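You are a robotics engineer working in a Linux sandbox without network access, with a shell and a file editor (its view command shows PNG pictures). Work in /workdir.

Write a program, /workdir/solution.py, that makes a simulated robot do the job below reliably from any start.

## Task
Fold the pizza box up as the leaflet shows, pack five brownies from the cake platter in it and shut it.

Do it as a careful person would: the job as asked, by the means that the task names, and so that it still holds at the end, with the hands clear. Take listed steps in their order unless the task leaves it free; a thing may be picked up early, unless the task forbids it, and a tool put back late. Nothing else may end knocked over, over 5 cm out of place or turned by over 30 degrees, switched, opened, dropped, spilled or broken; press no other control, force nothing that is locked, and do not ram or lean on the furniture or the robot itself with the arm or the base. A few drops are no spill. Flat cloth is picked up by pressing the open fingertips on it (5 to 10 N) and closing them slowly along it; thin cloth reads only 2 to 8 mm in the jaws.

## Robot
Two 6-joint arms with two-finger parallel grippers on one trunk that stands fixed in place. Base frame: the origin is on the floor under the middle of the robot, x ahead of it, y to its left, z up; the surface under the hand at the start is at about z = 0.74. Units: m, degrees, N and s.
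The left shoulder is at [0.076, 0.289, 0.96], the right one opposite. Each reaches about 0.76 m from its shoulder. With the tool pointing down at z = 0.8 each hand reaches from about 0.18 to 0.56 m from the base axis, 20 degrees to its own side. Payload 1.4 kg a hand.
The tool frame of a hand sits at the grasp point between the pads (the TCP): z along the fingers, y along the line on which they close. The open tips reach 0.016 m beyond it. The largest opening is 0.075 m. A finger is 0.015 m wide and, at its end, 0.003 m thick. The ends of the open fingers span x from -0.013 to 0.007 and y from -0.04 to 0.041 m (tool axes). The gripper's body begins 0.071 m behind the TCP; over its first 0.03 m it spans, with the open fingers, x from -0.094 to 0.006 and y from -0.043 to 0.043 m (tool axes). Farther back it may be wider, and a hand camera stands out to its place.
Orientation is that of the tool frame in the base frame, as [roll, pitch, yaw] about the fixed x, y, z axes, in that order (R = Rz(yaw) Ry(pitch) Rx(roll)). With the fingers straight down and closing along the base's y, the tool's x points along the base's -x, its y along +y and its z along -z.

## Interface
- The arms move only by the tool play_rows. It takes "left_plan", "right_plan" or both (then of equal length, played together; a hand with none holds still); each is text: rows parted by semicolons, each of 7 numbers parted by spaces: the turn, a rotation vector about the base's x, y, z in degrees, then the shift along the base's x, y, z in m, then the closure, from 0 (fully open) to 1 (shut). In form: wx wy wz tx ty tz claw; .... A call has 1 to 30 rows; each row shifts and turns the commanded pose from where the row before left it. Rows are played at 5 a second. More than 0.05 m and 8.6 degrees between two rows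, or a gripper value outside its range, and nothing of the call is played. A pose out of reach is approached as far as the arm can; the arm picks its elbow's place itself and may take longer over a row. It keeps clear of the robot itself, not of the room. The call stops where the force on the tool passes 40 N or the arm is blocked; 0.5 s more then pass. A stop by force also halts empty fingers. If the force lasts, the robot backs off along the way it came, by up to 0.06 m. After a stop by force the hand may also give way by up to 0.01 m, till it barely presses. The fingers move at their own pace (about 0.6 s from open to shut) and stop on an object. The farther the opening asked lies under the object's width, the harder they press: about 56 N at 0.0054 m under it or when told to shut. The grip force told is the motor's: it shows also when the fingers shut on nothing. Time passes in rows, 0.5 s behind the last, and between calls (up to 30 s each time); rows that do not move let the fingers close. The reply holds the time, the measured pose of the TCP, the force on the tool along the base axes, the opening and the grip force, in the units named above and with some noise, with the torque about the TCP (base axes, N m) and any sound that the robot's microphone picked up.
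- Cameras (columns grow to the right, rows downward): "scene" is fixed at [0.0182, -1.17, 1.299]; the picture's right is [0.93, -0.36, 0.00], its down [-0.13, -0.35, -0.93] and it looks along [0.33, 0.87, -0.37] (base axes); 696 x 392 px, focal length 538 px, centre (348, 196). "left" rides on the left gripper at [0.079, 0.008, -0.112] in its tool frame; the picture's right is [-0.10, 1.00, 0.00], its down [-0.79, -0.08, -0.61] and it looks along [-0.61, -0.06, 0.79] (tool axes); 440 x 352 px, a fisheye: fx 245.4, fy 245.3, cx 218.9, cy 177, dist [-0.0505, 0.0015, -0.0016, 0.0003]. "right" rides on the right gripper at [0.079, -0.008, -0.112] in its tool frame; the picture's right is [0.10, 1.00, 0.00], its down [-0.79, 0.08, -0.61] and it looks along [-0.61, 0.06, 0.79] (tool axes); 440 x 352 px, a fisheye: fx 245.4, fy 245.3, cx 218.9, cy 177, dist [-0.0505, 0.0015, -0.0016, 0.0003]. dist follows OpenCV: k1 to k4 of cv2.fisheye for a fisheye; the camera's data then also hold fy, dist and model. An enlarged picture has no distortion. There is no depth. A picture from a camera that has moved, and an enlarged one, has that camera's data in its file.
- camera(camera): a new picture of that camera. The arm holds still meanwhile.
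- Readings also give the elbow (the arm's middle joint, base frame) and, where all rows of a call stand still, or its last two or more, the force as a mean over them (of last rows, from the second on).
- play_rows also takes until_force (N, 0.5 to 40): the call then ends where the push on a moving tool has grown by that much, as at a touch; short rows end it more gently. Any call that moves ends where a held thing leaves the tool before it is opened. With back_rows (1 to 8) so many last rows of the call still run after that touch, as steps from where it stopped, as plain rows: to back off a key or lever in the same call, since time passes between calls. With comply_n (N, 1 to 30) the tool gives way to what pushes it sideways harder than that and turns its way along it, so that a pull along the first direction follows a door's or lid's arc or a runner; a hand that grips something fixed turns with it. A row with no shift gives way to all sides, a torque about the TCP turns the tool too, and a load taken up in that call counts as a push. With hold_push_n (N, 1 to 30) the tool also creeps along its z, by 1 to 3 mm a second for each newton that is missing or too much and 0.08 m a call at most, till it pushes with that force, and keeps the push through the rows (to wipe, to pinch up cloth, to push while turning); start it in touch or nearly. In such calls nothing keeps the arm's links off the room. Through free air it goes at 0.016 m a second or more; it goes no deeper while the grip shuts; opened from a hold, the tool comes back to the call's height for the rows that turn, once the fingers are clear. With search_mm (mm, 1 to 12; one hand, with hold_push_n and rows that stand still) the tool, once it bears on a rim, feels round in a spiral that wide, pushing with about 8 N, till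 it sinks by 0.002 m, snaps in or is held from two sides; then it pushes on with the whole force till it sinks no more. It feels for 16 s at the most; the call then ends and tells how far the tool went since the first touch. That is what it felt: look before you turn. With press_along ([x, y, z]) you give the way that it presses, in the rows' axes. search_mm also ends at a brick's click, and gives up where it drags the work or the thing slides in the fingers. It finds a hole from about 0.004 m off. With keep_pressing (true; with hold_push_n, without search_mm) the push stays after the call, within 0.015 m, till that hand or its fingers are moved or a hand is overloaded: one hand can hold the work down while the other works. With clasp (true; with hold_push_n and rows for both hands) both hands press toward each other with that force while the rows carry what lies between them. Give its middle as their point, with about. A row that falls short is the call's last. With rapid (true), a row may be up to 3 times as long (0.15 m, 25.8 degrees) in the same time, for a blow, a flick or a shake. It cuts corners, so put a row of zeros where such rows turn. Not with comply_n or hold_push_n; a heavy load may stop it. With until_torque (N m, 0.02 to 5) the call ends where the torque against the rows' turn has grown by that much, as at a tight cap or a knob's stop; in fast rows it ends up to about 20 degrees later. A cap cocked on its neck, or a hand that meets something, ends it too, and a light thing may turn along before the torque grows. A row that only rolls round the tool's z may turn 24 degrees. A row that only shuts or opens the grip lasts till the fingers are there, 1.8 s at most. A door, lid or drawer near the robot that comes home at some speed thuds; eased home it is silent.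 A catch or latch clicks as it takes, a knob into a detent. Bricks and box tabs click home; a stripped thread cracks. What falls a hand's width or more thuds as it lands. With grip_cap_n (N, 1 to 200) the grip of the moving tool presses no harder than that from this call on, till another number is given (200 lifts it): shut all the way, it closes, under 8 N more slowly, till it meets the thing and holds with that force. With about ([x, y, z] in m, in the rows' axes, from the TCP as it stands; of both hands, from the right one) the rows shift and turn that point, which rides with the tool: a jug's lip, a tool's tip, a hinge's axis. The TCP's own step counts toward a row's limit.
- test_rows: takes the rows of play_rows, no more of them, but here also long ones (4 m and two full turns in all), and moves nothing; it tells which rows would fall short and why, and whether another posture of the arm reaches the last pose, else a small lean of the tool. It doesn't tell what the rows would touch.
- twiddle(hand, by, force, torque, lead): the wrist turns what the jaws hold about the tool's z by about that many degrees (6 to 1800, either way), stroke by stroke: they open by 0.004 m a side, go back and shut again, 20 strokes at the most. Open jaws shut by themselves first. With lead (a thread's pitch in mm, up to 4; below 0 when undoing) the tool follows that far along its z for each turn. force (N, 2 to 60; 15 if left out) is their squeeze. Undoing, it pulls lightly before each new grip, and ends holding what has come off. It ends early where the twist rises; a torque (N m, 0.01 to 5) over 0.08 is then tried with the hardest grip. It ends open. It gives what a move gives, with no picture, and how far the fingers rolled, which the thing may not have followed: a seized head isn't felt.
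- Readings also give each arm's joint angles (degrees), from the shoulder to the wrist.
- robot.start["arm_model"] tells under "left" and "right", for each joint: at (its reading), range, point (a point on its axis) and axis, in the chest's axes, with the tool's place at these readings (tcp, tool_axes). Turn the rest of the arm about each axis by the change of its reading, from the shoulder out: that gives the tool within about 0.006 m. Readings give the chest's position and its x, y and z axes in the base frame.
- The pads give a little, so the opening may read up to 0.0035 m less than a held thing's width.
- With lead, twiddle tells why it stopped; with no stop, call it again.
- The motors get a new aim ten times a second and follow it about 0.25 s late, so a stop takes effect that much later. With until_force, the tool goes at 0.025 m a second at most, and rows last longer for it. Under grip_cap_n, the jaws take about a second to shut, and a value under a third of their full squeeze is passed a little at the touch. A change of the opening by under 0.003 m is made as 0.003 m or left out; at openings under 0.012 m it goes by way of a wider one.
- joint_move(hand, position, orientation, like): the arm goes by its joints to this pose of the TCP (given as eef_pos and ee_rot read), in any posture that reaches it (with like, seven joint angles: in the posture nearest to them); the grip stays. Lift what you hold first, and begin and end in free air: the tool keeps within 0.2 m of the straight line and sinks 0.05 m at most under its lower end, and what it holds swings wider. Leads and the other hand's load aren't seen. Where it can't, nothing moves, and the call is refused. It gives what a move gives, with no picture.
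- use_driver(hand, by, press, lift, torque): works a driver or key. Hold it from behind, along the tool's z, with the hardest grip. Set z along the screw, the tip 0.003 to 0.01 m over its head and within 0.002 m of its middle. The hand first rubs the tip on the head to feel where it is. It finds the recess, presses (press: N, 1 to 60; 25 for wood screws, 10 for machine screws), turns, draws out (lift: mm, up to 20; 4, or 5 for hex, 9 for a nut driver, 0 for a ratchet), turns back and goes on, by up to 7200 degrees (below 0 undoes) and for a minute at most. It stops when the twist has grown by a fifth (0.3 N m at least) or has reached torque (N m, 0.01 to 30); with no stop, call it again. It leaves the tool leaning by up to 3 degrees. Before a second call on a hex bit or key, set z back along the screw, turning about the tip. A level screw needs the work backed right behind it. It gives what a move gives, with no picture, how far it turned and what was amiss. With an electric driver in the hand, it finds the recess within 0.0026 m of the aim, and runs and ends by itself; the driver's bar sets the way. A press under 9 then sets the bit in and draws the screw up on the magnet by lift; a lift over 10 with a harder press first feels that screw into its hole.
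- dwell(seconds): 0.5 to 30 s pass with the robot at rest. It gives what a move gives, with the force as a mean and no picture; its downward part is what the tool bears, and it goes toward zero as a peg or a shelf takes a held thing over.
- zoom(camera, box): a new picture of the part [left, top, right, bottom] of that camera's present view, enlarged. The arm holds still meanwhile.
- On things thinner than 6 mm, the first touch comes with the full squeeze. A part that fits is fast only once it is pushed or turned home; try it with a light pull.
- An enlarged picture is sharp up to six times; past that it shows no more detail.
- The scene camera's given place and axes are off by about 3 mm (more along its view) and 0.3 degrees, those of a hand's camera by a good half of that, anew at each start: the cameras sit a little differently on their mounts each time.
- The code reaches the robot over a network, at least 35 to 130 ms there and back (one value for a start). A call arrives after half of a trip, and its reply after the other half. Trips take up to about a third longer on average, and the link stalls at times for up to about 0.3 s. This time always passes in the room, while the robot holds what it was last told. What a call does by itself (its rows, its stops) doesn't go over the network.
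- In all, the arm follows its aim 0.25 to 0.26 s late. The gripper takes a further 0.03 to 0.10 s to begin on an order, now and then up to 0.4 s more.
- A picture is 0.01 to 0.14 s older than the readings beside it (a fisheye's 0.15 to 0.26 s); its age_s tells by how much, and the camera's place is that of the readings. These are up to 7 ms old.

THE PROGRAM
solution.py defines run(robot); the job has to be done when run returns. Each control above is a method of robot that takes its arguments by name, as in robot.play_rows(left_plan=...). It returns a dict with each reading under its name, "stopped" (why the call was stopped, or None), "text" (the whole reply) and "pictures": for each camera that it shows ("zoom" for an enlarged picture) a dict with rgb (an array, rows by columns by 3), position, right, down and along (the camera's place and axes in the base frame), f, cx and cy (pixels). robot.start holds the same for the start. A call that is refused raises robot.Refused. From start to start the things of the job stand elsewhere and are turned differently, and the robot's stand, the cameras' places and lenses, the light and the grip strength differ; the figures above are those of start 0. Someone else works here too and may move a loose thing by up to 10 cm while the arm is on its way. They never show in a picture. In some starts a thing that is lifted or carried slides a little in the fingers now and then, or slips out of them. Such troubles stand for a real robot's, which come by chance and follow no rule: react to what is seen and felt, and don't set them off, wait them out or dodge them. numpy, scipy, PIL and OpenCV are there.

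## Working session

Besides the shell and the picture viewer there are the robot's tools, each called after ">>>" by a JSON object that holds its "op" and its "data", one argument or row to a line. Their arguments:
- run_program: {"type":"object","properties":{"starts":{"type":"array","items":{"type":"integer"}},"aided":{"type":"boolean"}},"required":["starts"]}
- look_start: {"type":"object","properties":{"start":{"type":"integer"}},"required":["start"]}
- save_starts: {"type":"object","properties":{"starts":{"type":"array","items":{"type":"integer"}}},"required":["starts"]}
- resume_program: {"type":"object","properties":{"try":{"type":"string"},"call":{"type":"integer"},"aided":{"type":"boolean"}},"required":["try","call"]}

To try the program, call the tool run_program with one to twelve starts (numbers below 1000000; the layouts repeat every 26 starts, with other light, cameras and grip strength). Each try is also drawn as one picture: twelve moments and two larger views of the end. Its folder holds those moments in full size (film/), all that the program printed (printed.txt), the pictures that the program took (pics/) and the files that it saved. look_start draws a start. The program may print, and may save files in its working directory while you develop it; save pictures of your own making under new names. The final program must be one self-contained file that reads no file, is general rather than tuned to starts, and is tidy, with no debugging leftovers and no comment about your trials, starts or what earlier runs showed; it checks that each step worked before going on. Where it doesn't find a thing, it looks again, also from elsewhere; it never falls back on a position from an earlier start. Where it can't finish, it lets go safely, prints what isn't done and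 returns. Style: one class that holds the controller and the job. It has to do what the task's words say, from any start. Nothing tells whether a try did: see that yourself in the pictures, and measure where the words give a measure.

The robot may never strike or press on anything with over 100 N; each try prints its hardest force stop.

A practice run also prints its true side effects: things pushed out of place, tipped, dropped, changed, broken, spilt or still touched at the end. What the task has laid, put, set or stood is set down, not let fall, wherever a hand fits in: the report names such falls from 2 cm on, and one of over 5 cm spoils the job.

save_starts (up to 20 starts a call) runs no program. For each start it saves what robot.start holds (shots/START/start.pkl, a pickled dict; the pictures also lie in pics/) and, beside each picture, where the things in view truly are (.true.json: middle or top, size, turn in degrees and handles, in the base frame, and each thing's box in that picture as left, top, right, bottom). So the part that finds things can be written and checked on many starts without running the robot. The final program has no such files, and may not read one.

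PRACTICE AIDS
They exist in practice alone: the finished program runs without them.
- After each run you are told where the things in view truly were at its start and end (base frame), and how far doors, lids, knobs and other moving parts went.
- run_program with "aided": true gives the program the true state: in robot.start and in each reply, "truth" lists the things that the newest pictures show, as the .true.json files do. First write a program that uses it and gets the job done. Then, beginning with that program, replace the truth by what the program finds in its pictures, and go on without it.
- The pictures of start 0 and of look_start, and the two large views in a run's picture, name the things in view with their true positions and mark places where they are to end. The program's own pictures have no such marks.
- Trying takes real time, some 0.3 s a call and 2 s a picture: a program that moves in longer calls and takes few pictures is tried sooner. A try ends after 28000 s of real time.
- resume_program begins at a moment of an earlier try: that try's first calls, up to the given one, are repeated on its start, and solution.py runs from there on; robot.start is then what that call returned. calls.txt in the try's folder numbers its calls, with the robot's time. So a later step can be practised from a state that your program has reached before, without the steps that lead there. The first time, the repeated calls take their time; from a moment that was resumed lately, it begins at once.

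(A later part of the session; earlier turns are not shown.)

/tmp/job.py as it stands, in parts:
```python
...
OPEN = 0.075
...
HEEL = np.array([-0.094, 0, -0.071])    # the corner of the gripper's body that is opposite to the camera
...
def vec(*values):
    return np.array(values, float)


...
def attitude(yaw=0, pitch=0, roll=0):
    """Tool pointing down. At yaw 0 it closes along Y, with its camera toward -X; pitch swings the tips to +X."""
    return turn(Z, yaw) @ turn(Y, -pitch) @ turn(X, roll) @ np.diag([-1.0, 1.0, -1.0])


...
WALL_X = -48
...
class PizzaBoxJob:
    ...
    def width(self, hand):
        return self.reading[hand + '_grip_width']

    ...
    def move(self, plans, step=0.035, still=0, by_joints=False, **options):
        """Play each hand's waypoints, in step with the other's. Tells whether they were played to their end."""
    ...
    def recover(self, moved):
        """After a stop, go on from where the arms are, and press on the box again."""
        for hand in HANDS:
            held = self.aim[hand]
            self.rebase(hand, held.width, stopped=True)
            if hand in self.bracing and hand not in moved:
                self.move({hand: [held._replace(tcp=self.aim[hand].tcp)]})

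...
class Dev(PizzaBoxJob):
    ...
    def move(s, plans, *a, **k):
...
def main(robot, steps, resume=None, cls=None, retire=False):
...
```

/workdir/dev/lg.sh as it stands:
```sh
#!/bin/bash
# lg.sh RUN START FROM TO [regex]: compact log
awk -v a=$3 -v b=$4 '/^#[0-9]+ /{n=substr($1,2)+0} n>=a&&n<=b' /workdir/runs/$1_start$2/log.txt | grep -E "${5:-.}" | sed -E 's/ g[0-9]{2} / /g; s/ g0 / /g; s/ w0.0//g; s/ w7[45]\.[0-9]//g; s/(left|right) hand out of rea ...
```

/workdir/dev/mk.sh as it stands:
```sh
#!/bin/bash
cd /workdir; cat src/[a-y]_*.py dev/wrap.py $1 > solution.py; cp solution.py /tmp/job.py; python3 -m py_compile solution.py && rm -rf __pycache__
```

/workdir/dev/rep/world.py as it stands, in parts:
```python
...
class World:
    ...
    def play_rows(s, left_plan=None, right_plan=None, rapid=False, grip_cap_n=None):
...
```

```bash
cd /workdir; cat src/c_move.py src/d_job.py
```

```text
    def snap(self, hand):
        """A picture from a hand's camera, without its colour cast: the gripper's body, at the bottom, is grey."""
        picture = self.robot.camera(camera=hand)['pictures'][hand]
        grey = picture['rgb'][300:, 170:280].mean((0, 1))
        gain = self.gain.setdefault(hand, grey.mean() / grey)
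        return {**picture, 'rgb': np.clip(picture['rgb'] * gain, 0, 255).astype(np.uint8)}

    def balance(self, hand, picture):
        """Set the colours of a hand's camera so that the flat blank has the usual colour of card."""
        view = self.from_above(hand, picture, CARD, self.state[BOX][:2] - (0.09, 0.25), (36, 70), 0.005)
        _, warmth, light = colour_planes(view)
        card = view[(warmth > 0.17) & (light > 2 * DARK)]
        if len(card) > 300:
            self.gain[hand] *= CARD_COLOUR / np.median(card, 0)

    def overhead(self, hand, x, y, height, yaw, pitch):
        """Take a hand to a view of the table; y and yaw are given as for the left hand."""
        self.glide(hand, Way(vec(x, y * SIDE[hand], TABLE + height), attitude(yaw * SIDE[hand], pitch), OPEN, np.zeros(6)))

    def look(self, hand):
        """Find the box from where the hand is, or else from farther off."""
        for view in (None, (0.28, 0.1, 0.22, 0, -6), (0.3, 0.25, 0.23, -40, -3), (0.3, 0, 0.2, -20, 0), (0.4, 0.2, 0.2, -70, 0)):
            if view:
                self.let_go()
                self.overhead(hand, *view)
            picture = self.snap(hand)
            if self.observe(hand, picture):
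                return picture
        raise GiveUp('the box is not to be seen')

    # ------------------------------------------------------------ what the arms can reach

    def way(self, point, tool, width, tip=TIP, force=NONE, at=None):
        """A waypoint, given in the box frame: the tool's point tip is there, and pushes with force (or at does)."""
        origin, axes = self.box_frame()
        tool = axes @ tool
        arm, force = np.broadcast_arrays(tool @ (tip if at is None else at), force @ axes.T)
        return Way(origin + point @ axes.T - tool @ tip, tool, width, np.concatenate([force, cross(arm, force)], -1))

    def carried(self, way, place):
        """The waypoint as it would be if the box stood at this place (x, y, yaw)."""
        swing = spin((place[..., 2:] - self.state[BOX][2]) * Z)
        return Way(place * [1, 1, 0] + TABLE * Z + apply(swing, way.tcp - self.box_frame()[0]), swing @ way.tool, way.width,
                   np.concatenate([apply(swing, way.wrench[..., :3]), apply(swing, way.wrench[..., 3:])], -1))

    def motor_angles(self, hand, way):
        """The joints' readings at a waypoint, how far the command must lie beyond them, and the reach to spare."""
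        errors = self.state[ARM[hand]]
        q, spare = inverse(self.root[hand] + errors[12:15], way.tcp, way.tool)
        jacobian, weight = forward(self.root[hand], q)[2:4]
        give = apply(undo(jacobian), way.wrench) / STIFFNESS
        strain = np.linalg.norm(apply(jacobian[..., :3, :], give), axis=-1)
        give = give * (MOST_STRAIN / np.maximum(strain, MOST_STRAIN))[..., None]
        return q - errors[:6] - errors[6:12] * weight + FLEX * give, give, np.minimum(spare - 0.004, 0.4 * (0.125 - strain))

    def margin(self, hand, way):
        """How far a waypoint is within the arm's limits, in degrees of its joints or in mm."""
        q, give, spare = self.motor_angles(hand, way)
        tcp, tool, *_, forearm = forward(self.root[hand], q + give)
        hull = tcp[..., None, :] + HULL @ undo(tool)
        ledge = (outside(hull, *LEDGE) - LEDGE_GAP - 0.012 * (np.abs(hull[..., 1]) > 0.22)).min(-1)
        ledge = np.minimum(ledge, outside(hull - self.root[hand], *COLUMN).min(-1) - LEDGE_GAP)
        for points, gap in ((hull, 0.046), (forearm, 0.09)):
            ledge = np.minimum(ledge, np.linalg.norm(points[..., :2] - POLE, axis=-1).min(-1) - gap)
        joints = [np.minimum(a - JOINT_RANGE[:, 0], JOINT_RANGE[:, 1] - a).min(-1) for a in (q, q + give)]
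        elbow = np.minimum(q, q + give)[..., 2] - ELBOW_BEND - np.radians(8)
        return np.minimum(1000 * np.minimum(spare, ledge - self.shy[hand]), np.degrees(np.min([elbow, *joints], 0)))

    def leeway(self, way, points):
        """The gap in mm between a hand at a waypoint and points that are given in the box frame."""
        origin, axes = self.box_frame()
        local = (origin + np.r_[points, [-Z]] @ axes.T - way.tcp[..., None, :]) @ way.tool
        body = np.minimum(outside(local, vec(-0.044, 0, -0.13), vec(0.05, 0.06, 0.07)),
                          outside(local, vec(0.05, 0, -0.125), vec(0.05, 0.02, 0.025)))
        local[..., 1] = np.abs(np.abs(local[..., 1]) - np.asarray(way.width)[..., None] / 2)
        normals, distances = finger_faces(0)
        return 1000 * np.minimum((local @ normals.T - distances).max(-1), body).min(-1)

    # ------------------------------------------------------------ moving the arms

    def rebase(self, hand, width, stopped=False):
        """Take the arm's present pose as the start of its next move. After a stop the robot does so, too."""
        q = inverse(self.root[hand], *self.read_pose(hand))[0]
        lag = 0 * q if stopped else inverse(self.root[hand], *self.command[hand])[0] - q
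        self.lag[hand] = np.clip(lag, -2.5 * FRICTION_LAG, 2.5 * FRICTION_LAG)
        self.joints[hand], self.command[hand] = q, forward(self.root[hand], q + self.lag[hand])[:2]
        self.aim[hand] = Way(*self.true_pose(hand), width, np.zeros(6))

    def row_count(self, hand, way, step, by_joints):
        ends = sum(self.motor_angles(hand, stack([self.aim[hand], way]))[:2])
        tcp, tool = forward(self.root[hand], ends)[:2]
        swing = np.abs(ends[1] - ends[0]).max() / 0.23 if by_joints else np.linalg.norm(rotvec_of(tool[1] @ tool[0].T)) / 0.115
        return int(max(np.linalg.norm(tcp[1] - tcp[0]) / step, abs(way.width - self.aim[hand].width) / step, swing)) + 1

    def row(self, hand, way, share, by_joints):
        """The row that goes on to this share of the leg to a waypoint. It allows for the joints' give and friction."""
        start = self.aim[hand]
        tcp, width, wrench = (start[k] + share * (way[k] - start[k]) for k in (0, 2, 3))
        if by_joints:
            first, last = sum(self.motor_angles(hand, stack([start, way]))[:2])
            q, give = first + (last - first) * (1 - np.cos(np.pi * share) + 2 * share) / 4, 0
        else:
            tool = spin(share * rotvec_of(way.tool @ start.tool.T)) @ start.tool
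            q, give, _ = self.motor_angles(hand, Way(tcp, tool, width, wrench))
        lag, change = self.lag[hand], q - self.joints[hand]
        most = np.maximum(FRICTION_LAG, np.abs(lag) - 0.2 * np.abs(change))
        self.lag[hand] = np.clip(lag + 6 * change, -np.where(lag < 0, most, FRICTION_LAG), np.where(lag > 0, most, FRICTION_LAG))
        (from_tcp, from_tool), (tcp, tool) = self.command[hand], forward(self.root[hand], q + give + self.lag[hand])[:2]
        self.joints[hand], self.command[hand] = q, (tcp, tool)
        return np.r_[np.degrees(rotvec_of(tool @ from_tool.T)), tcp - from_tcp, np.clip(1 - width / OPEN, 0, 1)]

    def move(self, plans, step=0.035, still=0, by_joints=False, **options):
        """Play each hand's waypoints, in step with the other's. Tells whether they were played to their end."""
        rows, legs = [], []
        last = max(map(len, plans.values())) - 1
        for leg in range(last + 1):
            ends = {hand: ways[min(leg, len(ways) - 1)] for hand, ways in plans.items()}
            count = max(self.row_count(hand, end, step, by_joints) for hand, end in ends.items())
            easing = [count - 0.25] * bool(still and leg == last)
            for share in np.r_[1:count, easing, count] / count:
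                row = np.array([self.row(hand, end, share, by_joints) for hand, end in ends.items()])
                size = max(np.linalg.norm(row[:, :3], axis=1).max() / 8.5, np.linalg.norm(row[:, 3:6], axis=1).max() / 0.049)
                parts = int(size / (3 if by_joints else 1)) + 1
                rows += [row / ([parts] * 6 + [1])] * parts
                legs += [leg] * parts
            self.aim.update(ends)
        rows = np.array(rows + [rows[-1] * ([0] * 6 + [1])] * still)
        if still:                                          # the fingers answer sooner than the arm
            rows[1:, :, 6] = rows[:-1, :, 6].copy()
        for first in range(0, len(rows), 30):
            texts = {hand + '_plan': ';'.join(' '.join('%.5f' % value for value in row) for row in rows[first:first + 30, number])
                     for number, hand in enumerate(plans)}
            self.reading = self.robot.play_rows(**texts, **options, **({'rapid': True} if by_joints else {}))
            self.clicks += self.reading['text'].count('click')
            stopped, short = self.reading['stopped'], re.search(r'out of reach[^(]*\(row (\d+)', self.reading['text'])
            if stopped:
                self.recover(plans)
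                slipped = re.search(r'row (\d+).*held thing left', stopped)
                leg = legs[min(first + int(slipped.group(1)), len(legs)) - 1] if slipped else None
                return bool(slipped) and self.move({hand: ways[min(leg, len(ways) - 1):] for hand, ways in plans.items()},
                                                   step, still, by_joints, **options)
            if short:
                for number, hand in enumerate(plans):
                    self.take_back(hand, rows[first + int(short.group(1)) - 1:, number])
                return False
        return True

    def take_back(self, hand, rows):
        """Strike from the record of a hand's command the rows that were not played: all but a part of the first."""
        told = re.search(hand + r' hand out of reach(.*?)short by ([\d.]+) m and ([\d.]+) deg', self.reading['text'])
        lacking = np.hypot(float(told.group(2)), 0.002 * float(told.group(3))) if told else 0
        rows[0] *= lacking / max(np.linalg.norm(rows[0, :6] * np.repeat([0.002, 1], 3)), lacking, 1e-6)
        self.shy[hand] += 0.001 * bool(told and 'meet the robot' in told.group(1))
        (tcp, tool), held = self.command[hand], self.aim[hand]
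        for row in rows[::-1]:
            tcp, tool = tcp - row[3:6], spin(-np.radians(row[:3])) @ tool
        self.rebase(hand, held.width)
        self.command[hand], self.aim[hand] = (tcp, tool), self.aim[hand]._replace(wrench=held.wrench)

    def recover(self, moved):
        """After a stop, go on from where the arms are, and press on the box again."""
        for hand in HANDS:
            held = self.aim[hand]
            self.rebase(hand, held.width, stopped=True)
            if hand in self.bracing and hand not in moved:
                self.move({hand: [held._replace(tcp=self.aim[hand].tcp)]})

    def settle(self, plans, tolerance=0.002, **options):
        """Move through free air, and correct the last pose till it is met. Tells whether it nearly is."""
        for _ in range(3):
            if self.move(plans, still=1, **options):
                for hand, ways in plans.items():
                    self.rebase(hand, ways[-1].width)
            miss = max(np.linalg.norm(self.aim[hand].tcp - ways[-1].tcp) for hand, ways in plans.items())
            if miss < tolerance:
                break
            plans, options = {hand: ways[-1:] for hand, ways in plans.items()}, {}
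        return miss < max(tolerance, 0.005)

    def glide(self, hand, way, tolerance=0.02):
        """Travel to a waypoint in free air, over the top of the box. The other hand is parked first, if it is idle."""
        if OTHER[hand] not in self.bracing:
            self.park(OTHER[hand])
        return self.settle({hand: self.over_the_box(hand, way)}, tolerance, step=0.06, by_joints=True)

    def over_the_box(self, hand, way):
        height = TABLE + max(0.045 + self.rim()[:, 2].max(), 0.075)
        return [lifted(end, max(height - end.tcp[2], 0)) for end in (self.aim[hand], way) if end.tcp[2] < height - 0.01] + [way]

    def park(self, hand):
        spot = Way(vec(0.3, 0.45 * SIDE[hand], TABLE + 0.24), attitude(), OPEN, np.zeros(6))
        if np.linalg.norm(self.aim[hand].tcp - spot.tcp) > 0.03:
            self.settle({hand: self.over_the_box(hand, spot)}, 0.03, step=0.06, by_joints=True)

    # ------------------------------------------------------------ laying the box ready for a step

    def survey(self):
        """Find the blank and the platter, and calibrate both arms on the blank from several sides."""
        first = self.search('right', self.snap('right'))
        self.reset(BOX, first, vec(0.03, 0.03, 0.1))
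        for hand in HANDS:
            self.park(OTHER[hand])
            middle = SIDE[hand] * (self.state[BOX][1] - 0.09)
            for x, y, *pose in ((0.28, 0.05, 0.22, 0, -6), (0.33, 0.17, 0.16, -80, 0), (0.36, 0.05, 0.1, 35, 5)):
                self.overhead(hand, x, np.clip(middle + y, 0.03, 0.35), *pose)
                if hand not in self.sighted:
                    self.balance(hand, self.snap(hand))
                picture = self.look(hand)
                self.learn_fingertips(hand, picture)
                self.note_brownies(hand, picture)
        if len(self.loose) < 3:
            self.seek_brownies()
        if not self.loose:
            raise GiveUp('no brownies are to be seen')
        self.platter_edge = np.median([brownie[0] for brownie in self.loose]) - 0.036
        self.table_edge = self.platter_edge - WORK_DEPTH

    def rim(self):
        """Points on the edges of all panels, in the box frame."""
        turns, shifts = fold_blank(self.state[FOLDS])
        return apply(turns[RIM_PANEL], RIM_POINT) + shifts[RIM_PANEL]

    def obstacles(self):
        return self.rim()[self.rim()[:, 2] > 0.008][::2]

    def room(self, places):
        """How many mm the box would have to spare at these places, toward the platter and the table's edge."""
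        rim, (x, _, yaw) = self.rim()[::2], places.T
        far = (np.outer(np.cos(yaw), rim[:, 0]) - np.outer(np.sin(yaw), rim[:, 1]) - 0.008 * (rim[:, 2] > 0.012)).max(1)
        return 1000 * np.minimum(self.platter_edge - far - x + 0.004, x + np.minimum(0.1 * np.sin(yaw), 0) - self.table_edge - 0.035)

    def over_table(self, way):
        """How many mm the fingers keep off the platter and, where they are down on the table, off its edge."""
        x, _, z = np.moveaxis(way.tcp + TIP[2] * way.tool[..., 2] - TABLE * Z, -1, 0)
        half = (np.asarray(way.width) / 2 + 0.005) * np.abs(way.tool[..., 0, 1])
        return 1000 * np.minimum(self.platter_edge - x - half + 0.5 * np.maximum(z - 0.03, 0), x - half - self.table_edge + (z > 0.008))

    def reach(self, hand, ways, places):
        """The least margin of a hand's waypoints, were the box at each of the places."""
        there = self.carried(stack(ways), places[:, None])
        return np.minimum(self.margin(hand, there), self.over_table(there)).min(1)

    def bench(self):
        """The place of the box (x, y, yaw) where both arms reach all of it."""
        return vec(min(0.376, self.platter_edge - 0.134), 0, 0)

    def places(self, turning=True):
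        """Where the box is and where else it might stand, with the effort of getting it there."""
        here = self.state[BOX]
        places = np.array([here, *product(self.bench()[0] + np.arange(-0.096, 0.15, 0.012), np.arange(-0.1, 0.21, 0.05),
                                          np.radians(range(-21, 22, 7)) if turning else here[2:])])
        places = places[(self.room(places) > 0) | np.all(places == here, 1)]
        effort = np.abs(places - here) @ [15, 10, 2] + np.any(places != here, 1) + 0.2 * np.maximum(12 - self.room(places), 0)
        return places, effort + np.abs(places - self.bench()) @ [70, 45, 25]

    def plan(self, choices, places=None, effort=0):
        """The best of the choices, where the box is or else at one of the places: its score, itself and the place."""
        places, best = self.state[None, BOX].copy() if places is None else places, (-np.inf,)
        for choice in sorted(choices, key=lambda choice: choice.cost):
            if 12 - choice.cost - np.min(effort) > best[0]:
                phases = choice.phases()
                margin = self.reach(choice.hand, phases[0][:1] + [way for phase in phases for way in phase[::-5]], places)
                if choice.braced:
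                    margin = np.minimum(margin, self.reach(OTHER[choice.hand], [self.brace_way(OTHER[choice.hand])], places))
                scores = np.minimum(np.minimum(margin, 12), 3 * margin) - choice.cost - effort
                best = max(best, (scores.max(), choice, places[scores.argmax()]), key=lambda entry: entry[0])
        return best

    def arrange(self, choices):
        """Pick one of the choices, move the box to where that is in reach, and bring the hands to their posts."""
        if not choices[0].braced:
            self.let_go()
        for attempt in range(5):
            score, choice, place = self.plan(choices)
            if score < -4 - 3 * attempt or self.room(place[None])[0] < -6 - 15 * attempt:
                self.let_go()
                self.make_way(choices)
                continue
            self.glide(choice.hand, choice.phases()[0][0])
            self.look(choice.hand)
            if np.linalg.norm((self.state[BOX] - place) * [1, 1, 0.2]) > 0.025:
                self.let_go()
            elif not choice.braced or self.bracing or self.brace(OTHER[choice.hand]):
                return choice
        raise GiveUp('the box cannot be brought to where it can be worked on')

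    def make_way(self, choices):
        """Move the box to where one of the choices is in reach: by a side that is up, or else with a finger on it."""
        handles = [side for side in SIDES if self.angle(side) > 40]
        target = self.plan(choices, *self.places(bool(handles)))[2]
        movers = ([choice for side in handles for choice in self.side_choices(self.grip_phases, side)] if handles else
                  [Choice(0.1 * pitch + 20 * np.hypot(*spot), hand, partial(self.drag_phases, vec(*spot, CARD), turn(X, -SIDE[hand] * pitch) @ attitude(pitch=pitch)))
                   for hand, spot, pitch in product(HANDS, product((0, -0.05, 0.05), (0, -0.06, 0.06)), (0, 12, 24))])
        mover = self.plan([choice._replace(cost=choice.cost + self.strain(choice.hand, choice.phases()[1][-1], target[None])[0])
                           for choice in movers])[1]
        self.glide(mover.hand, mover.phases()[0][0])
        self.look(mover.hand)
        if not handles:
            self.drag(mover, target)
        elif self.grip_side(mover):
            self.take_along(mover.hand, choices)
            self.release(mover.hand)
        self.look(mover.hand)

    def strain(self, hand, way, places):
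        """A cost for the places that a hand can barely follow the box to."""
        return 2 * np.maximum(6 - self.reach(hand, [way], places), 0)

    def take_along(self, hand, choices):
        """Slide the box that a hand grips to the best place for one of the choices, and tell which that is."""
        places, effort = self.places()
        _, choice, place = self.plan(choices, places, effort + self.strain(hand, self.aim[hand], places))
        if np.any(place != self.state[BOX]):
            path = np.linspace(self.state[BOX], place, 4)[1:]
            self.move({hand: [self.carried(self.aim[hand], stop) for stop in path]}, step=0.02, still=1)
            self.state[BOX] = place
            self.disturb(0.004, 2)
        return choice

    def release(self, hand):
        """Open the jaws a little and lift them off the standing panel that they grip."""
        way = self.aim[hand]._replace(width=0.03, wrench=np.zeros(6))
        self.settle({hand: [way, way._replace(tcp=way.tcp - 0.04 * way.tool[:, 2]), lifted(way, 0.085)]}, 0.03)
        self.disturb(0.002, 1)

    def drag_phases(self, spot, tool):
        """Waypoints to come over a spot of the box's floor, and to press on it with the shut fingers."""
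        at = partial(self.way, tool=tool, width=0)
        return [[at(spot + up * Z) for up in (0.1, 0.02)],
                [at(spot + up * Z) for up in (0.012, 0.006, 0)] + [at(spot, force=-press * Z) for press in (3, 6, 10)]]

    def drag(self, choice, place):
        """Slide the flat blank to a place with a finger on it."""
        hand, (above, down) = choice.hand, choice.phases()
        self.settle({hand: above}, 0.01)
        self.move({hand: down})
        start, shift = self.true_pose(hand, loaded=True)[0], np.r_[(place - self.state[BOX])[:2], 0]
        pull = 5.5 * shift / (np.linalg.norm(shift) + 0.002) - 10 * Z
        pulling = down[-1]._replace(wrench=np.r_[pull, cross(down[-1].tool @ TIP, pull)])
        self.move({hand: [pulling, pulling._replace(tcp=pulling.tcp + 1.08 * shift)]}, step=0.014, still=2)
        end = pulling._replace(tcp=self.true_pose(hand, loaded=True)[0], wrench=0.5 * down[-1].wrench)
        self.settle({hand: [end, lifted(end, 0.006), lifted(end, 0.11)._replace(width=OPEN)]}, 0.03)
        self.state[BOX][:2] += (end.tcp - start)[:2]
        self.disturb(0.008, 4)

    def brace_way(self, hand):
        return self.way(vec(-0.015, 0.078 * SIDE[hand], CARD), attitude(roll=-18 * SIDE[hand]), 0, force=-20 * Z)

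    def brace(self, hand):
        """Hold the box's floor down with a hand's shut fingers. Tells whether they got there."""
        way = self.brace_way(hand)
        if self.settle({hand: self.over_the_box(hand, lifted(way, 0.02))}, 0.008, step=0.06, by_joints=True):
            self.move({hand: [lifted(way, height) for height in (0.012, 0.006, 0)]
                       + [way._replace(wrench=share * way.wrench) for share in (0.15, 0.35, 0.65, 1)]})
            self.bracing.add(hand)
            self.disturb(0.002, 0.5)
            if self.reading[hand + '_contact_force'][2] < 10:
                self.let_go()
            self.observe(OTHER[hand], self.snap(OTHER[hand]))
        return hand in self.bracing

    def let_go(self):
        """Lift the hand that holds the box down, if one does."""
        for hand in self.bracing:
            way = self.aim[hand]._replace(tcp=self.true_pose(hand, loaded=True)[0])
            self.settle({hand: [self.aim[hand]._replace(wrench=0.4 * way.wrench), lifted(way, 0.006), lifted(way, 0.1)]}, 0.03)
            self.disturb(0.002, 0.5)
        self.bracing.clear()
```

```bash
cd /workdir; cat src/e_two.py
```

```text
    # ------------------------------------------------------------ lifting a panel off the table

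    def pinch_way(self, hinge, along, tool, lean=0.0, width=None, press=0, up=0.0, squeeze=0.0):
        """The jaws are astride of a panel that lies nearly flat, with the inner fingertip on the panel's parent."""
        panel, (breadth, span, _) = PANELS[hinge], PINCH[hinge]
        width, inset = width or min(span + 0.012, OPEN), span - breadth * cos(self.angle(hinge))
        spot = panel.hinge + along * np.abs(cross(panel.outward, Z)) - inset * panel.outward + (CARD + up) * Z
        return self.way(spot, turn(cross(panel.outward, Z), lean) @ tool, width - squeeze,
                        TIP - np.sign(tool[:, 1] @ panel.outward) * (width / 2 + 0.001) * Y,
                        -press * (Z + 0.1 * (lean > 3) * panel.outward))

    def pinch_phases(self, hinge, along, tool):
        """Waypoints to come over a flat panel, to press beside its crease, and to come away after leaning over."""
        at, (_, span, lean) = partial(self.pinch_way, hinge, along, tool), PINCH[hinge]
        return [[at(up=0.085), at(up=0.012)], [at(up=up) for up in (0.008, 0.004, 0)] + [at(press=press) for press in (4, 9, 14)],
                [at(lean, span, 7)], [at(lean, press=3), at(lean, up=0.006), at(17, up=0.03), at(up=0.085)]]

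    def pinch(self, choice):
        """Lift a panel's edge: catch it with the outer fingertip, and lean the hand over on the inner one.
        Tells whether the edge stayed in the jaws."""
        hand, (above, down, ease, away), (hinge, _, tool) = choice.hand, choice.phases(), choice.phases.args
        at, rest, (breadth, span, lean) = partial(self.pinch_way, *choice.phases.args), self.angle(hinge), PINCH[hinge]
        press, crease = 22, cross(PANELS[hinge].outward, Z)
        self.settle({hand: above[1:]}, 0.0025)
        self.move({hand: down}, still=1)
        tilt = -2.2 * 0.07 / span - np.degrees(self.in_box(hand, TIP)[1][2, 1]) * np.sign(tool[:, 1] @ PANELS[hinge].outward)
        self.move({hand: [at(tilt / 2, press=14), at(tilt, press=15), at(tilt, press=19), at(tilt, press=press)]})
        for _ in range(4):                                 # tilt on till the outer finger, too, bears on the table
            if self.reading[hand + '_ft_torque'] @ self.box_frame()[1] @ crease < -0.29 * span * self.reading[hand + '_contact_force'][2]:
                tilt -= 1.1
                self.move({hand: [at(tilt, press=press)]})
        self.move({hand: [at(tilt, span, press, squeeze=0.013 if hinge in SIDES else 0.005)]}, still=2, grip_cap_n=14)
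        inset, share = self.width(hand) - breadth * cos(rest), np.linspace(0, 1, 10)[1:]
        height = np.minimum(breadth * sin(rest) + inset * sin(lean * share), 0.8 * breadth)
        widths, squeezes = inset * cos(lean * share) + np.sqrt(breadth ** 2 - height ** 2), 0.008 + 0.012 * share
        self.move({hand: [at(lean * part, width, press, squeeze=squeeze) for part, width, squeeze in zip(share, widths, squeezes)]},
                  step=0.05, still=15, grip_cap_n=14)
        held = self.width(hand) > widths[-1] - squeezes[-1] + 0.005
        self.settle({hand: ease + away}, 0.03, grip_cap_n=200)
        self.disturb(0.004, 1.5)
        self.expect(hinge, *((max(rest + 3, 19), 3) if held else (max(rest, 7), 4.9)))
        self.look(hand)
        return held

    # ------------------------------------------------------------ the sides

    @staticmethod
    def side_choices(phases, side, pitches=(0, 12, 25)):
        """Ways to work on a side: with either hand, somewhere along it, the tool leaning toward the hand's own side."""
        return [Choice(15 * abs(along) + 0.08 * pitch + (yaw == 90 * SIDE[hand]), hand,
                       partial(phases, side, along, turn(X, -SIDE[hand] * pitch) @ attitude(yaw)))
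                for hand, along, yaw, pitch in product(HANDS, (0, 0.035, -0.035, 0.07, -0.07), (90, -90), pitches)]

    def side_way(self, side, along, tool, angle, depth, moment=0, press=2):
        """The shut jaws hold a side at an angle, their tips so far from its crease."""
        panel = PANELS[side]
        swing = turn(cross(panel.outward, Z), angle - 90)
        way = self.way(panel.hinge + along * Y + CARD / 2 * Z + depth * swing[:, 2], swing @ tool, 0, force=-press * Z)
        return way._replace(wrench=way.wrench + np.r_[NONE, moment * self.box_frame()[1] @ cross(panel.outward, Z)])

    def grip_phases(self, side, along, tool):
        """Waypoints to come astride of a side whose edge is off the table, and to shut the jaws, which stands it up."""
        panel, rest = PANELS[side], self.angle(side)
        edge, height = SIDE_HEIGHT * cos(rest) + 0.01, np.clip(SIDE_HEIGHT * sin(rest) - 0.019, 0.004, 0.02)
        bear = np.interp(rest, (30, 60), (6, 0))

        def at(share, up=0.0, press=0):
            width = share * min(edge + 0.02, OPEN)
            return self.way(panel.hinge + along * Y + (0.003 + share * (edge - 0.003)) * panel.outward + (height + up) * Z,
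                            turn(cross(Z, panel.outward), 4 * share) @ tool, width,
                            TIP + np.sign(tool[:, 1] @ panel.outward) * width / 2 * Y, -press * Z)

        return [[at(1, 0.09), at(1, 0.04), at(1)], [at(share, press=bear) for share in np.linspace(7 / 8, 0, 8)]
                + [self.side_way(side, along, tool, 90, height + 0.004, press=bear)]]

    def twist_side_phases(self, side, along, tool, depth=0.02):
        """Waypoints to turn a gripped side over till its ears meet the floor, and to stand it up again."""
        at = partial(self.side_way, side, along, tool, depth=depth)
        return [[at(angle, moment=np.interp(angle, (90, 125, 150), (0.1, 0.25, 0.5))) for angle in np.linspace(90, 150, 7)],
                [at(angle) for angle in (130, 110, 90)]]

    def grip_side(self, choice):
        """Take hold of a side and tell whether that worked."""
        hand, (above, shut) = choice.hand, choice.phases()
        self.settle({hand: above[1:2]}, 0.003)
        self.move({hand: above[2:]}, step=0.02, still=1)
        self.move({hand: shut[:-1]}, grip_cap_n=30)
        self.move({hand: shut[-1:]}, still=2, grip_cap_n=200)
        self.disturb(0.006, 2)
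        if self.layers(hand) == 1:
            self.aim[hand] = self.side_way(*choice.phases.args, 90, self.depth(hand))._replace(wrench=shut[-1].wrench)
            self.move({hand: [self.side_way(*choice.phases.args, 90, self.depth(hand))]})
            return True
        self.release(hand)
        self.expect(choice.phases.args[0], self.angle(choice.phases.args[0]) + 10, 12)
        return False

    def depth(self, hand):
        """How far the fingertips are over the crease of the upright side that they grip."""
        return self.in_box(hand, TIP)[0][2] - CARD / 2

    def layers(self, hand):
        """How many layers of card a hand's shut jaws hold."""
        return np.searchsorted([0.001, 0.0036, 0.009], self.width(hand))

    def twist_side(self, side, then):
        """Grip a side, turn it over so far that it springs back upright, and leave the box ready for what comes then."""
        places, effort = self.places()
        grips = [grip for grip in self.side_choices(self.grip_phases, side) if self.plan([grip])[0] > -8] or self.side_choices(self.grip_phases, side)
        twists = [grip._replace(phases=partial(self.twist_side_phases, *grip.phases.args)) for grip in grips]
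        twist = self.plan(twists, places, effort)[1]
        grip = self.arrange([grips[twists.index(twist)]._replace(cost=-8)])
        if self.grip_side(grip):
            depth = self.depth(grip.hand)
            self.take_along(grip.hand, [twist])
            over, back = twist.phases(depth=depth)
            self.move({grip.hand: over}, still=3)
            self.move({grip.hand: back}, still=1)
            self.expect(side, 80, 4)
            if self.layers(grip.hand) == 1:
                self.take_along(grip.hand, then)
            else:
                self.expect(side, 65, 18)
            self.release(grip.hand)
            for ear in EARS:
                if PANELS[ear].parent == side:
                    self.expect(ear, -5, 4)
        self.look(grip.hand)

    def fold_sides(self):
        """The side comes first whose edge is best within reach, and that lets the other one be brought there."""
        sides = SIDES[::1 if self.table_edge < 0.205 else -1]
        pinches = [self.side_choices(self.pinch_phases, side, (0,)) for side in sides]
        for side, choices, then in zip(sides, pinches, (pinches[1], self.wall_choices())):
            for _ in range(12):
                if self.angle(side) < 16:
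                    self.pinch(self.arrange(choices))
                elif self.angle(side) < 71:
                    self.twist_side(side, then)
            if self.angle(side) < 66:
                raise GiveUp('the %s does not stay up' % side)

    # ------------------------------------------------------------ the ears

    def posed(self, name, angles):
        """Rotation and shift that take a panel from the flat blank into the box frame, with some hinges at these angles."""
        folds = self.state[FOLDS].copy()
        folds[[HINGES.index(hinge) for hinge in angles]] = np.radians(list(angles.values()))
        return (part[NAMES.index(name)] for part in fold_blank(folds))

    def behind(self, hinge, angle, tool, lever, off, push, along=0):
        """The waypoint at which the shut fingers touch the back of a panel, so far from its crease."""
        panel, (rotation, shift) = PANELS[hinge], self.posed(hinge, {hinge: angle})
        tip, back = rotation @ (panel.hinge + lever * panel.outward + along * Y) + shift, -rotation[:, 2]
        tip[2] = max(tip[2] + np.interp(angle, (-10, 30), (0.008, 0)), 0.02)
        normals, distances = finger_faces(0)
        edge = (RIM_POINT[RIM_PANEL == NAMES.index(hinge)] @ rotation.T + shift - tip) @ tool + TIP
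        rates = normals @ (back @ tool)
        crossings = (edge @ normals.T - distances) / np.where(np.abs(rates) < 1e-6, 1e-6, rates)
        enter, leave = np.where(rates > -1e-6, crossings, -1).max(1), np.where(rates > -1e-6, 1, crossings).min(1)
        clear = max([np.abs(back @ tool) @ vec(0.008, 0.003, 0), *leave[leave > enter]])
        return self.way(tip + (clear + CARD / 2 + off) * back, tool, 0, force=-push * back)

    def flatten_phases(self, side, pitch, yaw):
        """Waypoints to come down behind a standing side, to push it nearly flat onto the floor, and to let it rise."""
        start, (end, press), panel = self.angle(side), SIDE_PUSH, PANELS[side]
        tool, slant = turn(X, 10) @ attitude(yaw), 8 * (side == 'far side')

        def at(angle, off=0.0, load=0):
            swing = turn(cross(panel.outward, Z), angle)
            spot = np.interp(angle, (125, 150), (0.037, 0.044)) * panel.outward - (CARD / 2 + off) * Z
            return self.way(panel.hinge + vec(0, -0.04, CARD / 2) + swing @ spot,
                            turn(Y, np.interp(angle, (90, 140), (-pitch, slant))) @ tool, 0, TIP + 0.008 * panel.outward,
                            load * (np.interp(angle, (start, 125, 143), (0.5, 4, 9)) * swing[:, 2] - np.interp(angle, (135, end), (0, press)) * Z))

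        down = self.behind(side, start - 5, turn(Y, -pitch) @ tool, 0.046, 0.007, 0, -0.04)
        return [[lifted(down, 0.06), lifted(down, 0.03), down], [at(angle, load=1) for angle in np.linspace(start, end, 9)],
                [at(135, 0.002), at(110, 0.01), at(90, 0.018)]]

    def flatten_side(self, side):
        """A side that was turned over in the jaws still leans outward: push it farther, so that it rests upright."""
        choices = [Choice(0.15 * pitch + 0.03 * abs(yaw), 'right', partial(self.flatten_phases, side, pitch, yaw), True)
                   for pitch, yaw in product((0, 12, 24), (0, -25, 25))]
        above, over, back = self.arrange(choices).phases()
        self.settle({'right': above[1:2]}, 0.004)
        self.move({'right': above[2:] + over}, step=0.02, still=SET)
        self.settle({'right': back + [lifted(back[-1], 0.05)]}, 0.03)
        self.disturb(0.003, 1)
        self.expect(side, 92, 4)
        for ear in EARS:
            if PANELS[ear].parent == side:
                self.expect(ear, -32, 12)
        self.look('right')

    def flatten_sides(self):
        for side in SIDES:
            self.flatten_side(side)

    def ear_phases(self, ear, pitch):
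        """Waypoints to come down behind an ear, to push it right over, and to let it spring back."""
        start, sense, end = self.angle(ear), np.sign(PANELS[ear].hinge[:2]).prod(), EAR_PUSH[ear.split()[1]]

        def at(angle, off=0.0, push=0.0):
            yaw = np.interp(angle, (-25, 5, 30, 150), (0, -25, -25, 5) if 'near' in ear else (0, 0, 0, 25))
            lever = min(np.interp(angle, (70, 130), (0.054, 0.049)), np.interp(angle - start, (-4, 0, 25), (0.026, 0.042, 0.054)))
            return self.behind(ear, angle, turn(Y, -pitch) @ attitude(sense * yaw), lever, off, push)

        down = at(start - np.clip(2 * self.doubt(ear), 4, 20), 0.009)
        return [[lifted(down, 0.08), lifted(down, 0.04), down],
                [at(angle, push=np.interp(angle - start, (0, 30, 190), (0.3, 0.9, 1.9))) for angle in np.linspace(start, end, end // 12)],
                [at(0.85 * end, 0.003), at(0.7 * end, 0.006), at(0.58 * end, 0.009), lifted(at(0.58 * end, 0.009), 0.08)]]

    def fold_ear(self, ear):
        """Push an ear in with one hand, while the other holds the box down."""
        hand = 'left' if 'front' in ear else 'right'
        if hand in self.bracing:
            self.let_go()
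        choices = [Choice(0.15 * pitch, hand, partial(self.ear_phases, ear, pitch), True) for pitch in (0, 12, 24)]
        above, over, back = self.arrange(choices).phases()
        self.settle({hand: above[1:2]}, 0.004)
        self.move({hand: above[2:] + over}, step=0.025, still=SET if 'front' in ear else 2)
        self.settle({hand: back}, 0.03)
        self.disturb(0.003, 1)
        self.expect(PANELS[ear].parent, self.angle(PANELS[ear].parent) + 2, 4.5)
        self.expect(ear, EAR_PUSH[ear.split()[1]] / 2, 22)
        self.look(hand)

    def fold_ears(self):
        for ear in EARS * 3:
            if self.angle(ear) < 0.4 * EAR_PUSH[ear.split()[1]]:
                self.fold_ear(ear)
        if min(map(self.angle, EARS)) < 45:
            raise GiveUp('an ear does not stay folded in')

    def inspect(self, guesses):
        """Look at the whole box from above, and measure the hinges that have a guess (angle, spread) anew."""
        self.let_go()
        self.glide('left', self.way(vec(0, 0.13, 0.15), attitude(-80), OPEN))
        for hinge, guess in guesses.items():
            self.expect(hinge, *guess)
        self.look('left')
        for hinge in guesses:
            if self.doubt(hinge) > 5:
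                self.expect(hinge, self.angle(hinge), 4.5)
```

```bash
cd /workdir; W=170 dev/lg.sh 081 2 168 196; for r in 060 061 062 063; do for d in runs/${r}_start*; do echo "$d: $(grep -E 'lock:|roll:' $d/log.txt 2>/dev/null | grep -oE '(WT|IW)=[0-9]+|lick' | tail -8 | tr '\n' ' ')"; done; done 2>/dev/null | cut -c1-150
```

```text
#168 stroke IW=61 WT=1 nFE=80 FW=31 fS=85 |l -50,156,64 w39.9 F1,-0,0 
#169 stroke nFE=84 IW=85 WT=5 FW=59 nS=84 fFE=84 |l -51,81,76 w54.9 g1 F2,3,1 
#170 stroke nFE=88 IW=112 WT=8 FW=55 nS=90 fFE=88 |l -51,79,53 w55.6 g4 F0,1,19 
#172 recover B366,1,0.0 nFE=90 WT=6 IW=106 FW=87 nS=92 fFE=90 |r -16,-78,4 F0,0,21 
#173 stroke IW=103 FW=90 |l -52,60,46 w40.9 g3 F1,5,1 
#173 stroke |l -52,60,46 w40.9 g3 F1,5,1 
#174 stroke WT=3 IW=82 |l -54,67,61 w40.6 g2 F-1,3,-1 
#176 recover B365,2,0.0 IW=114 WT=8 FW=89 |r -18,-79,4 F0,-1,23 
#177 stroke B365,1,0.0 IW=128 FW=90 |l -54,64,26 w34.7 g5 F-2,8,8 
#177 stroke |l -54,64,26 w34.7 g5 F-2,8,8 
#179 recover B364,2,0.0 IW=134 FW=89 |r -19,-79,4 F0,1,23 
#181 recover B364,3,0.0 IW=141 FW=90 |r -20,-80,4 F-0,-0,24 
#182 stroke WT=9 |l -51,73,19 w26.6 g2 F1,0,4 
#182 stroke |l -51,73,19 w26.6 g2 F1,0,4 
#182 stroke |l -51,73,19 w26.6 g2 F1,0,4 
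#183 roll IW=134 WT=28 |l -50,82,18 w17.8 F0,-5,-4 
#184 roll IW=128 WT=46 |l -51,89,17 w10.9 F-0,-4,-4 
MARK roll #184 nFE=90 nS=92 FW=91 WT=46 IW=128 nBE=84 fS=85 fFE=90 fBE=87
#185 lock B365,3,0.0 IW=127 WT=42 |l -48,86,28 w12.9 g6 F-6,-1,6 
#186 lock WT=44 |l -48,88,28 w12.3 F-5,0,4 
#187 lock IW=123 WT=53 |l -51,92,28 w10.1 F-3,-1,29 
#189 recover B365,4,-1.0 IW=122 WT=56 |r -21,-79,4 F-0,-1,25 
#189 lock |l -48,91,28 w9.5 F0,-0,2 
#191 recover B364,5,-1.0 IW=118 WT=61 |r -21,-79,4 F1,-0,24 
#191 lock |l -48,92,28 w9.5 F1,-1,3 
#192 lock WT=56 IW=113 |l -48,88,30 w14.3 g1 F1,-1,8 
#193 lock WT=38 IW=105 FW=86 |l -51,78,35 w30.4 g6 F1,-1,1 
#194 fold_fron IW=83 nFE=88 WT=32 FW=52 fS=92 |l -50,84,95 w27.6 F2,-0,-0 
GIVEUP first roll failed
MARK end #194 nFE=88 nS=92 FW=52 WT=32 IW=83 nBE=84 fS=92 fFE=90 fBE=87
runs/060_start12: WT=77 IW=102 WT=89 IW=90 lick lick 
runs/060_start13: 
runs/060_start18: IW=65 WT=39 IW=67 WT=39 
runs/060_start19: WT=78 IW=101 WT=88 IW=91 lick lick 
runs/060_start21: IW=45 WT=5 IW=90 WT=12 
runs/060_start23: 
runs/060_start3: IW=70 WT=34 IW=70 WT=34 
runs/060_start5: IW=66 WT=38 IW=34 
runs/060_start7: 
runs/060_start8: 
runs/061_start5: 
runs/062_start0: 
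runs/062_start13: 
runs/062_start21: 
runs/062_start23: 
runs/062_start3: 
runs/062_start5: 
runs/062_start7: 
runs/062_start8: 
runs/063_start*: 
```

```bash
cd /workdir; cat > /tmp/x1.py <<'E'
def steps(j):
    def way(press, w=0, side=0): return j.way(vec(WALL_X, 98, 28) / 1000, attitude(pitch=-27), w / 1000, force=-press * Z - side * Y, at=HEEL)
    def tell(t): A = j.robot.ang; print(t, 'WT%.0f IW%.0f FW%.0f w%.1f F%.0f c%d' % (A['wall top'], A['inner wall'], A['front wall'], 1e3 * j.width('left'), j.reading['left_contact_force'][2], j.clicks), end='; ')
    j.move({'left': [way(26, 18)]}, step=0.012, still=5, grip_cap_n=200); tell('26')
    j.move({'left': [way(30, 18)]}, step=0.004, still=10); tell('30')
    for k in range(3):
        for w in (14, 11, 18):
            j.move({'left': [way(30, w)]}, step=0.004, still=8); tell('w%d' % w)
        if j.clicks >= 2: return
    j.move({'left': [way(30, 11)]}, step=0.004, still=8); tell('w11')
    for depth in (0.025, 0.045):
        c = 1 - 0.011 / OPEN
        r = j.reading = j.robot.play_rows(left_plan='0 0 0 0 0 %f %f; 0 0 0 0 0 0 %f; 0 0 0 0 0 0 %f; 0 0 0 0 0 %f %f' % (-depth, c, c, c, depth, c))
        j.clicks += r['text'].count('click'); print(r['stopped']); tell('pulse')
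        if r['stopped']: j.recover(['left'])
        j.move({'left': [way(28, 11)]}, step=0.012, still=3); tell('re')
        if j.clicks >= 2: return
def run(robot): main(robot, steps, '081')
E
dev/mk.sh /tmp/x1.py
```

```text
(no output)
```

>>> {"op": "resume_program", "data": {
  "try": "081_start2",
  "call": 186,
  "aided": true
}}

```text
start 2: the program ran to its end; ended at 412 s after 28 calls; force stops 2, the hardest at 51 N; side effects: bake box is still touched; bake box front is still touched; bake box inner is still touched; bake box roll is still touched; picture: runs/083_start2/film.png
truly, at the start (base frame, m): pizza box middle [0.351, -0.021, 0.741], turned 173.0 degrees; brownie middle [0.563, -0.164, 0.757], turned -88.0 degrees; pizza box inside top [0.351, -0.023, 0.743], turned 173.0 degrees; brownie middle [0.562, 0.069, 0.757], turned -87.0 degrees; brownie middle [0.562, -0.086, 0.757], turned -91.0 degrees; brownie middle [0.562, -0.241, 0.757], turned -87.0 degrees; brownie middle [0.561, -0.009, 0.757], turned -92.0 degrees; pizza box right front ear middle [0.246, 0.12, 0.741], turned to -0.0 degrees (shut 90.0, open 0.0); pizza box right side middle [0.23, -0.006, 0.741], turned to 0.0 degrees (shut 90.0, open 0.0); pizza box front wall middle [0.367, 0.105, 0.741], turned to -0.0 degrees (shut 90.0, open 0.0); pizza box lid flap middle [0.305, -0.385, 0.741], turned to 0.0 degrees (shut 90.0, open 0.0); pizza box wall top middle [0.371, 0.134, 0.741], turned to -0.0 degrees (shut 90.0, open 0.0); pizza box inner wall middle [0.374, 0.162, 0.741], turned to 0.0 degrees (shut 90.0, open 0.0); pizza box right back ear middle [0.214, -0.132, 0.741], turned to 0.0 degrees (shut 90.0, open 0.0); pizza box back wall middle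 [0.335, -0.148, 0.741], turned to -0.0 degrees (shut 90.0, open 0.0); pizza box right lid wing middle [0.208, -0.258, 0.741], turned to 0.0 degrees (shut 90.0, open 0.0)
truly, at the end (base frame, m): pizza box middle [0.347, 0.016, 0.741], turned 175.0 degrees; brownie middle [0.563, -0.164, 0.757], turned -88.0 degrees; pizza box inside top [0.347, 0.014, 0.743], turned 175.0 degrees; brownie middle [0.562, 0.069, 0.757], turned -87.0 degrees; brownie middle [0.562, -0.086, 0.757], turned -91.0 degrees; brownie middle [0.562, -0.241, 0.757], turned -87.0 degrees; brownie middle [0.561, -0.009, 0.757], turned -92.0 degrees; pizza box right front ear middle [0.289, 0.119, 0.766], turned to 89.8 degrees (shut 90.0, open 0.0); pizza box back wall middle [0.337, -0.111, 0.741], turned to 0.0 degrees (shut 90.0, open 0.0); pizza box wall top middle [0.355, 0.114, 0.794], turned to 69.4 degrees (shut 90.0, open 0.0); pizza box inner wall middle [0.355, 0.108, 0.77], turned to 104.7 degrees (shut 90.0, open 0.0); pizza box front wall middle [0.355, 0.117, 0.767], turned to 90.3 degrees (shut 90.0, open 0.0); pizza box right back ear middle [0.272, -0.08, 0.766], turned to 83.7 degrees (shut 90.0, open 0.0); pizza box left back ear middle [0.406, -0.089, 0.766], turned to 86.9 degrees (shut 90.0, open 0.0); pizza box right side middle [0.252, 0.024, 0.767], turned to 91.5 degrees (shut 90.0, open 0.0); pizza box left side middle [0.443, 0.008, 0.767], turned to 91.5 degrees (shut 90.0, open 0.0)
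truly, parts that move: pizza box right front ear turns from 90 (shut) to 0 (open) degrees: -0 at the start, -0 to 89.8 on the way, 89.8 at the end; pizza box right side turns from 90 (shut) to 0 (open) degrees: 0 at the start, 0 to 91.8 on the way, 91.5 at the end; pizza box front wall turns from 90 (shut) to 0 (open) degrees: -0 at the start, -0 to 90.6 on the way, 90.3 at the end; pizza box lid flap turns from 90 (shut) to 0 (open) degrees: 0 at the start, 0 to 0 on the way, 0 at the end; pizza box wall top turns from 90 (shut) to 0 (open) degrees: -0 at the start, -0 to 70.1 on the way, 69.4 at the end; pizza box inner wall turns from 90 (shut) to 0 (open) degrees: 0 at the start, 0 to 126.9 on the way, 104.7 at the end; pizza box right back ear turns from 90 (shut) to 0 (open) degrees: 0 at the start, 0 to 83.9 on the way, 83.7 at the end; pizza box back wall turns from 90 (shut) to 0 (open) degrees: -0 at the start, -0 to 0.1 on the way, 0 at the end
26 WT48 IW118 FW90 w17.1 F26 c0; 30 WT70 IW95 FW90 w17.1 F29 c0; w14 WT63 IW106 FW89 w14.3 F2 c0; w11 WT68 IW108 FW90 w11.5 F3 c0; w18 WT62 IW102 FW89 w17.5 F3 c0; w14 WT68 IW102 FW89 w14.3 F4 c0; w11 WT70 IW108 FW90 w11.5 F35 c0; w18 WT61 IW104 FW89 w17.5 F3 c0; w14 WT64 IW105 FW89 w14.3 F3 c0; w11 WT67 IW113 FW90 w8.8 F33 c0; w18 WT69 IW110 FW90 w17.1 F36 c0; w11 WT70 IW109 FW90 w11.9 F34 c0; stopped in row 2 (left hand): the force on the tool passed its limit at 44 N (the readings are from after the stop); the commanded pose is now the measured one
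pulse WT67 IW109 FW90 w11.2 F5 c0; re WT70 IW106 FW90 w11.5 F30 c0; stopped in row 2 (left hand): the force on the tool passed its limit at 51 N (the readings are from after the stop); the commanded pose is now the measured one
pulse WT67 IW108 FW90 w11.2 F5 c0; re WT69 IW105 FW90 w11.5 F31 c0; MARK end #214 t412 nFE=90 nS=92 FW=90 WT=69 IW=105 nBE=84 fS=92 fFE=90 fBE=87;
```

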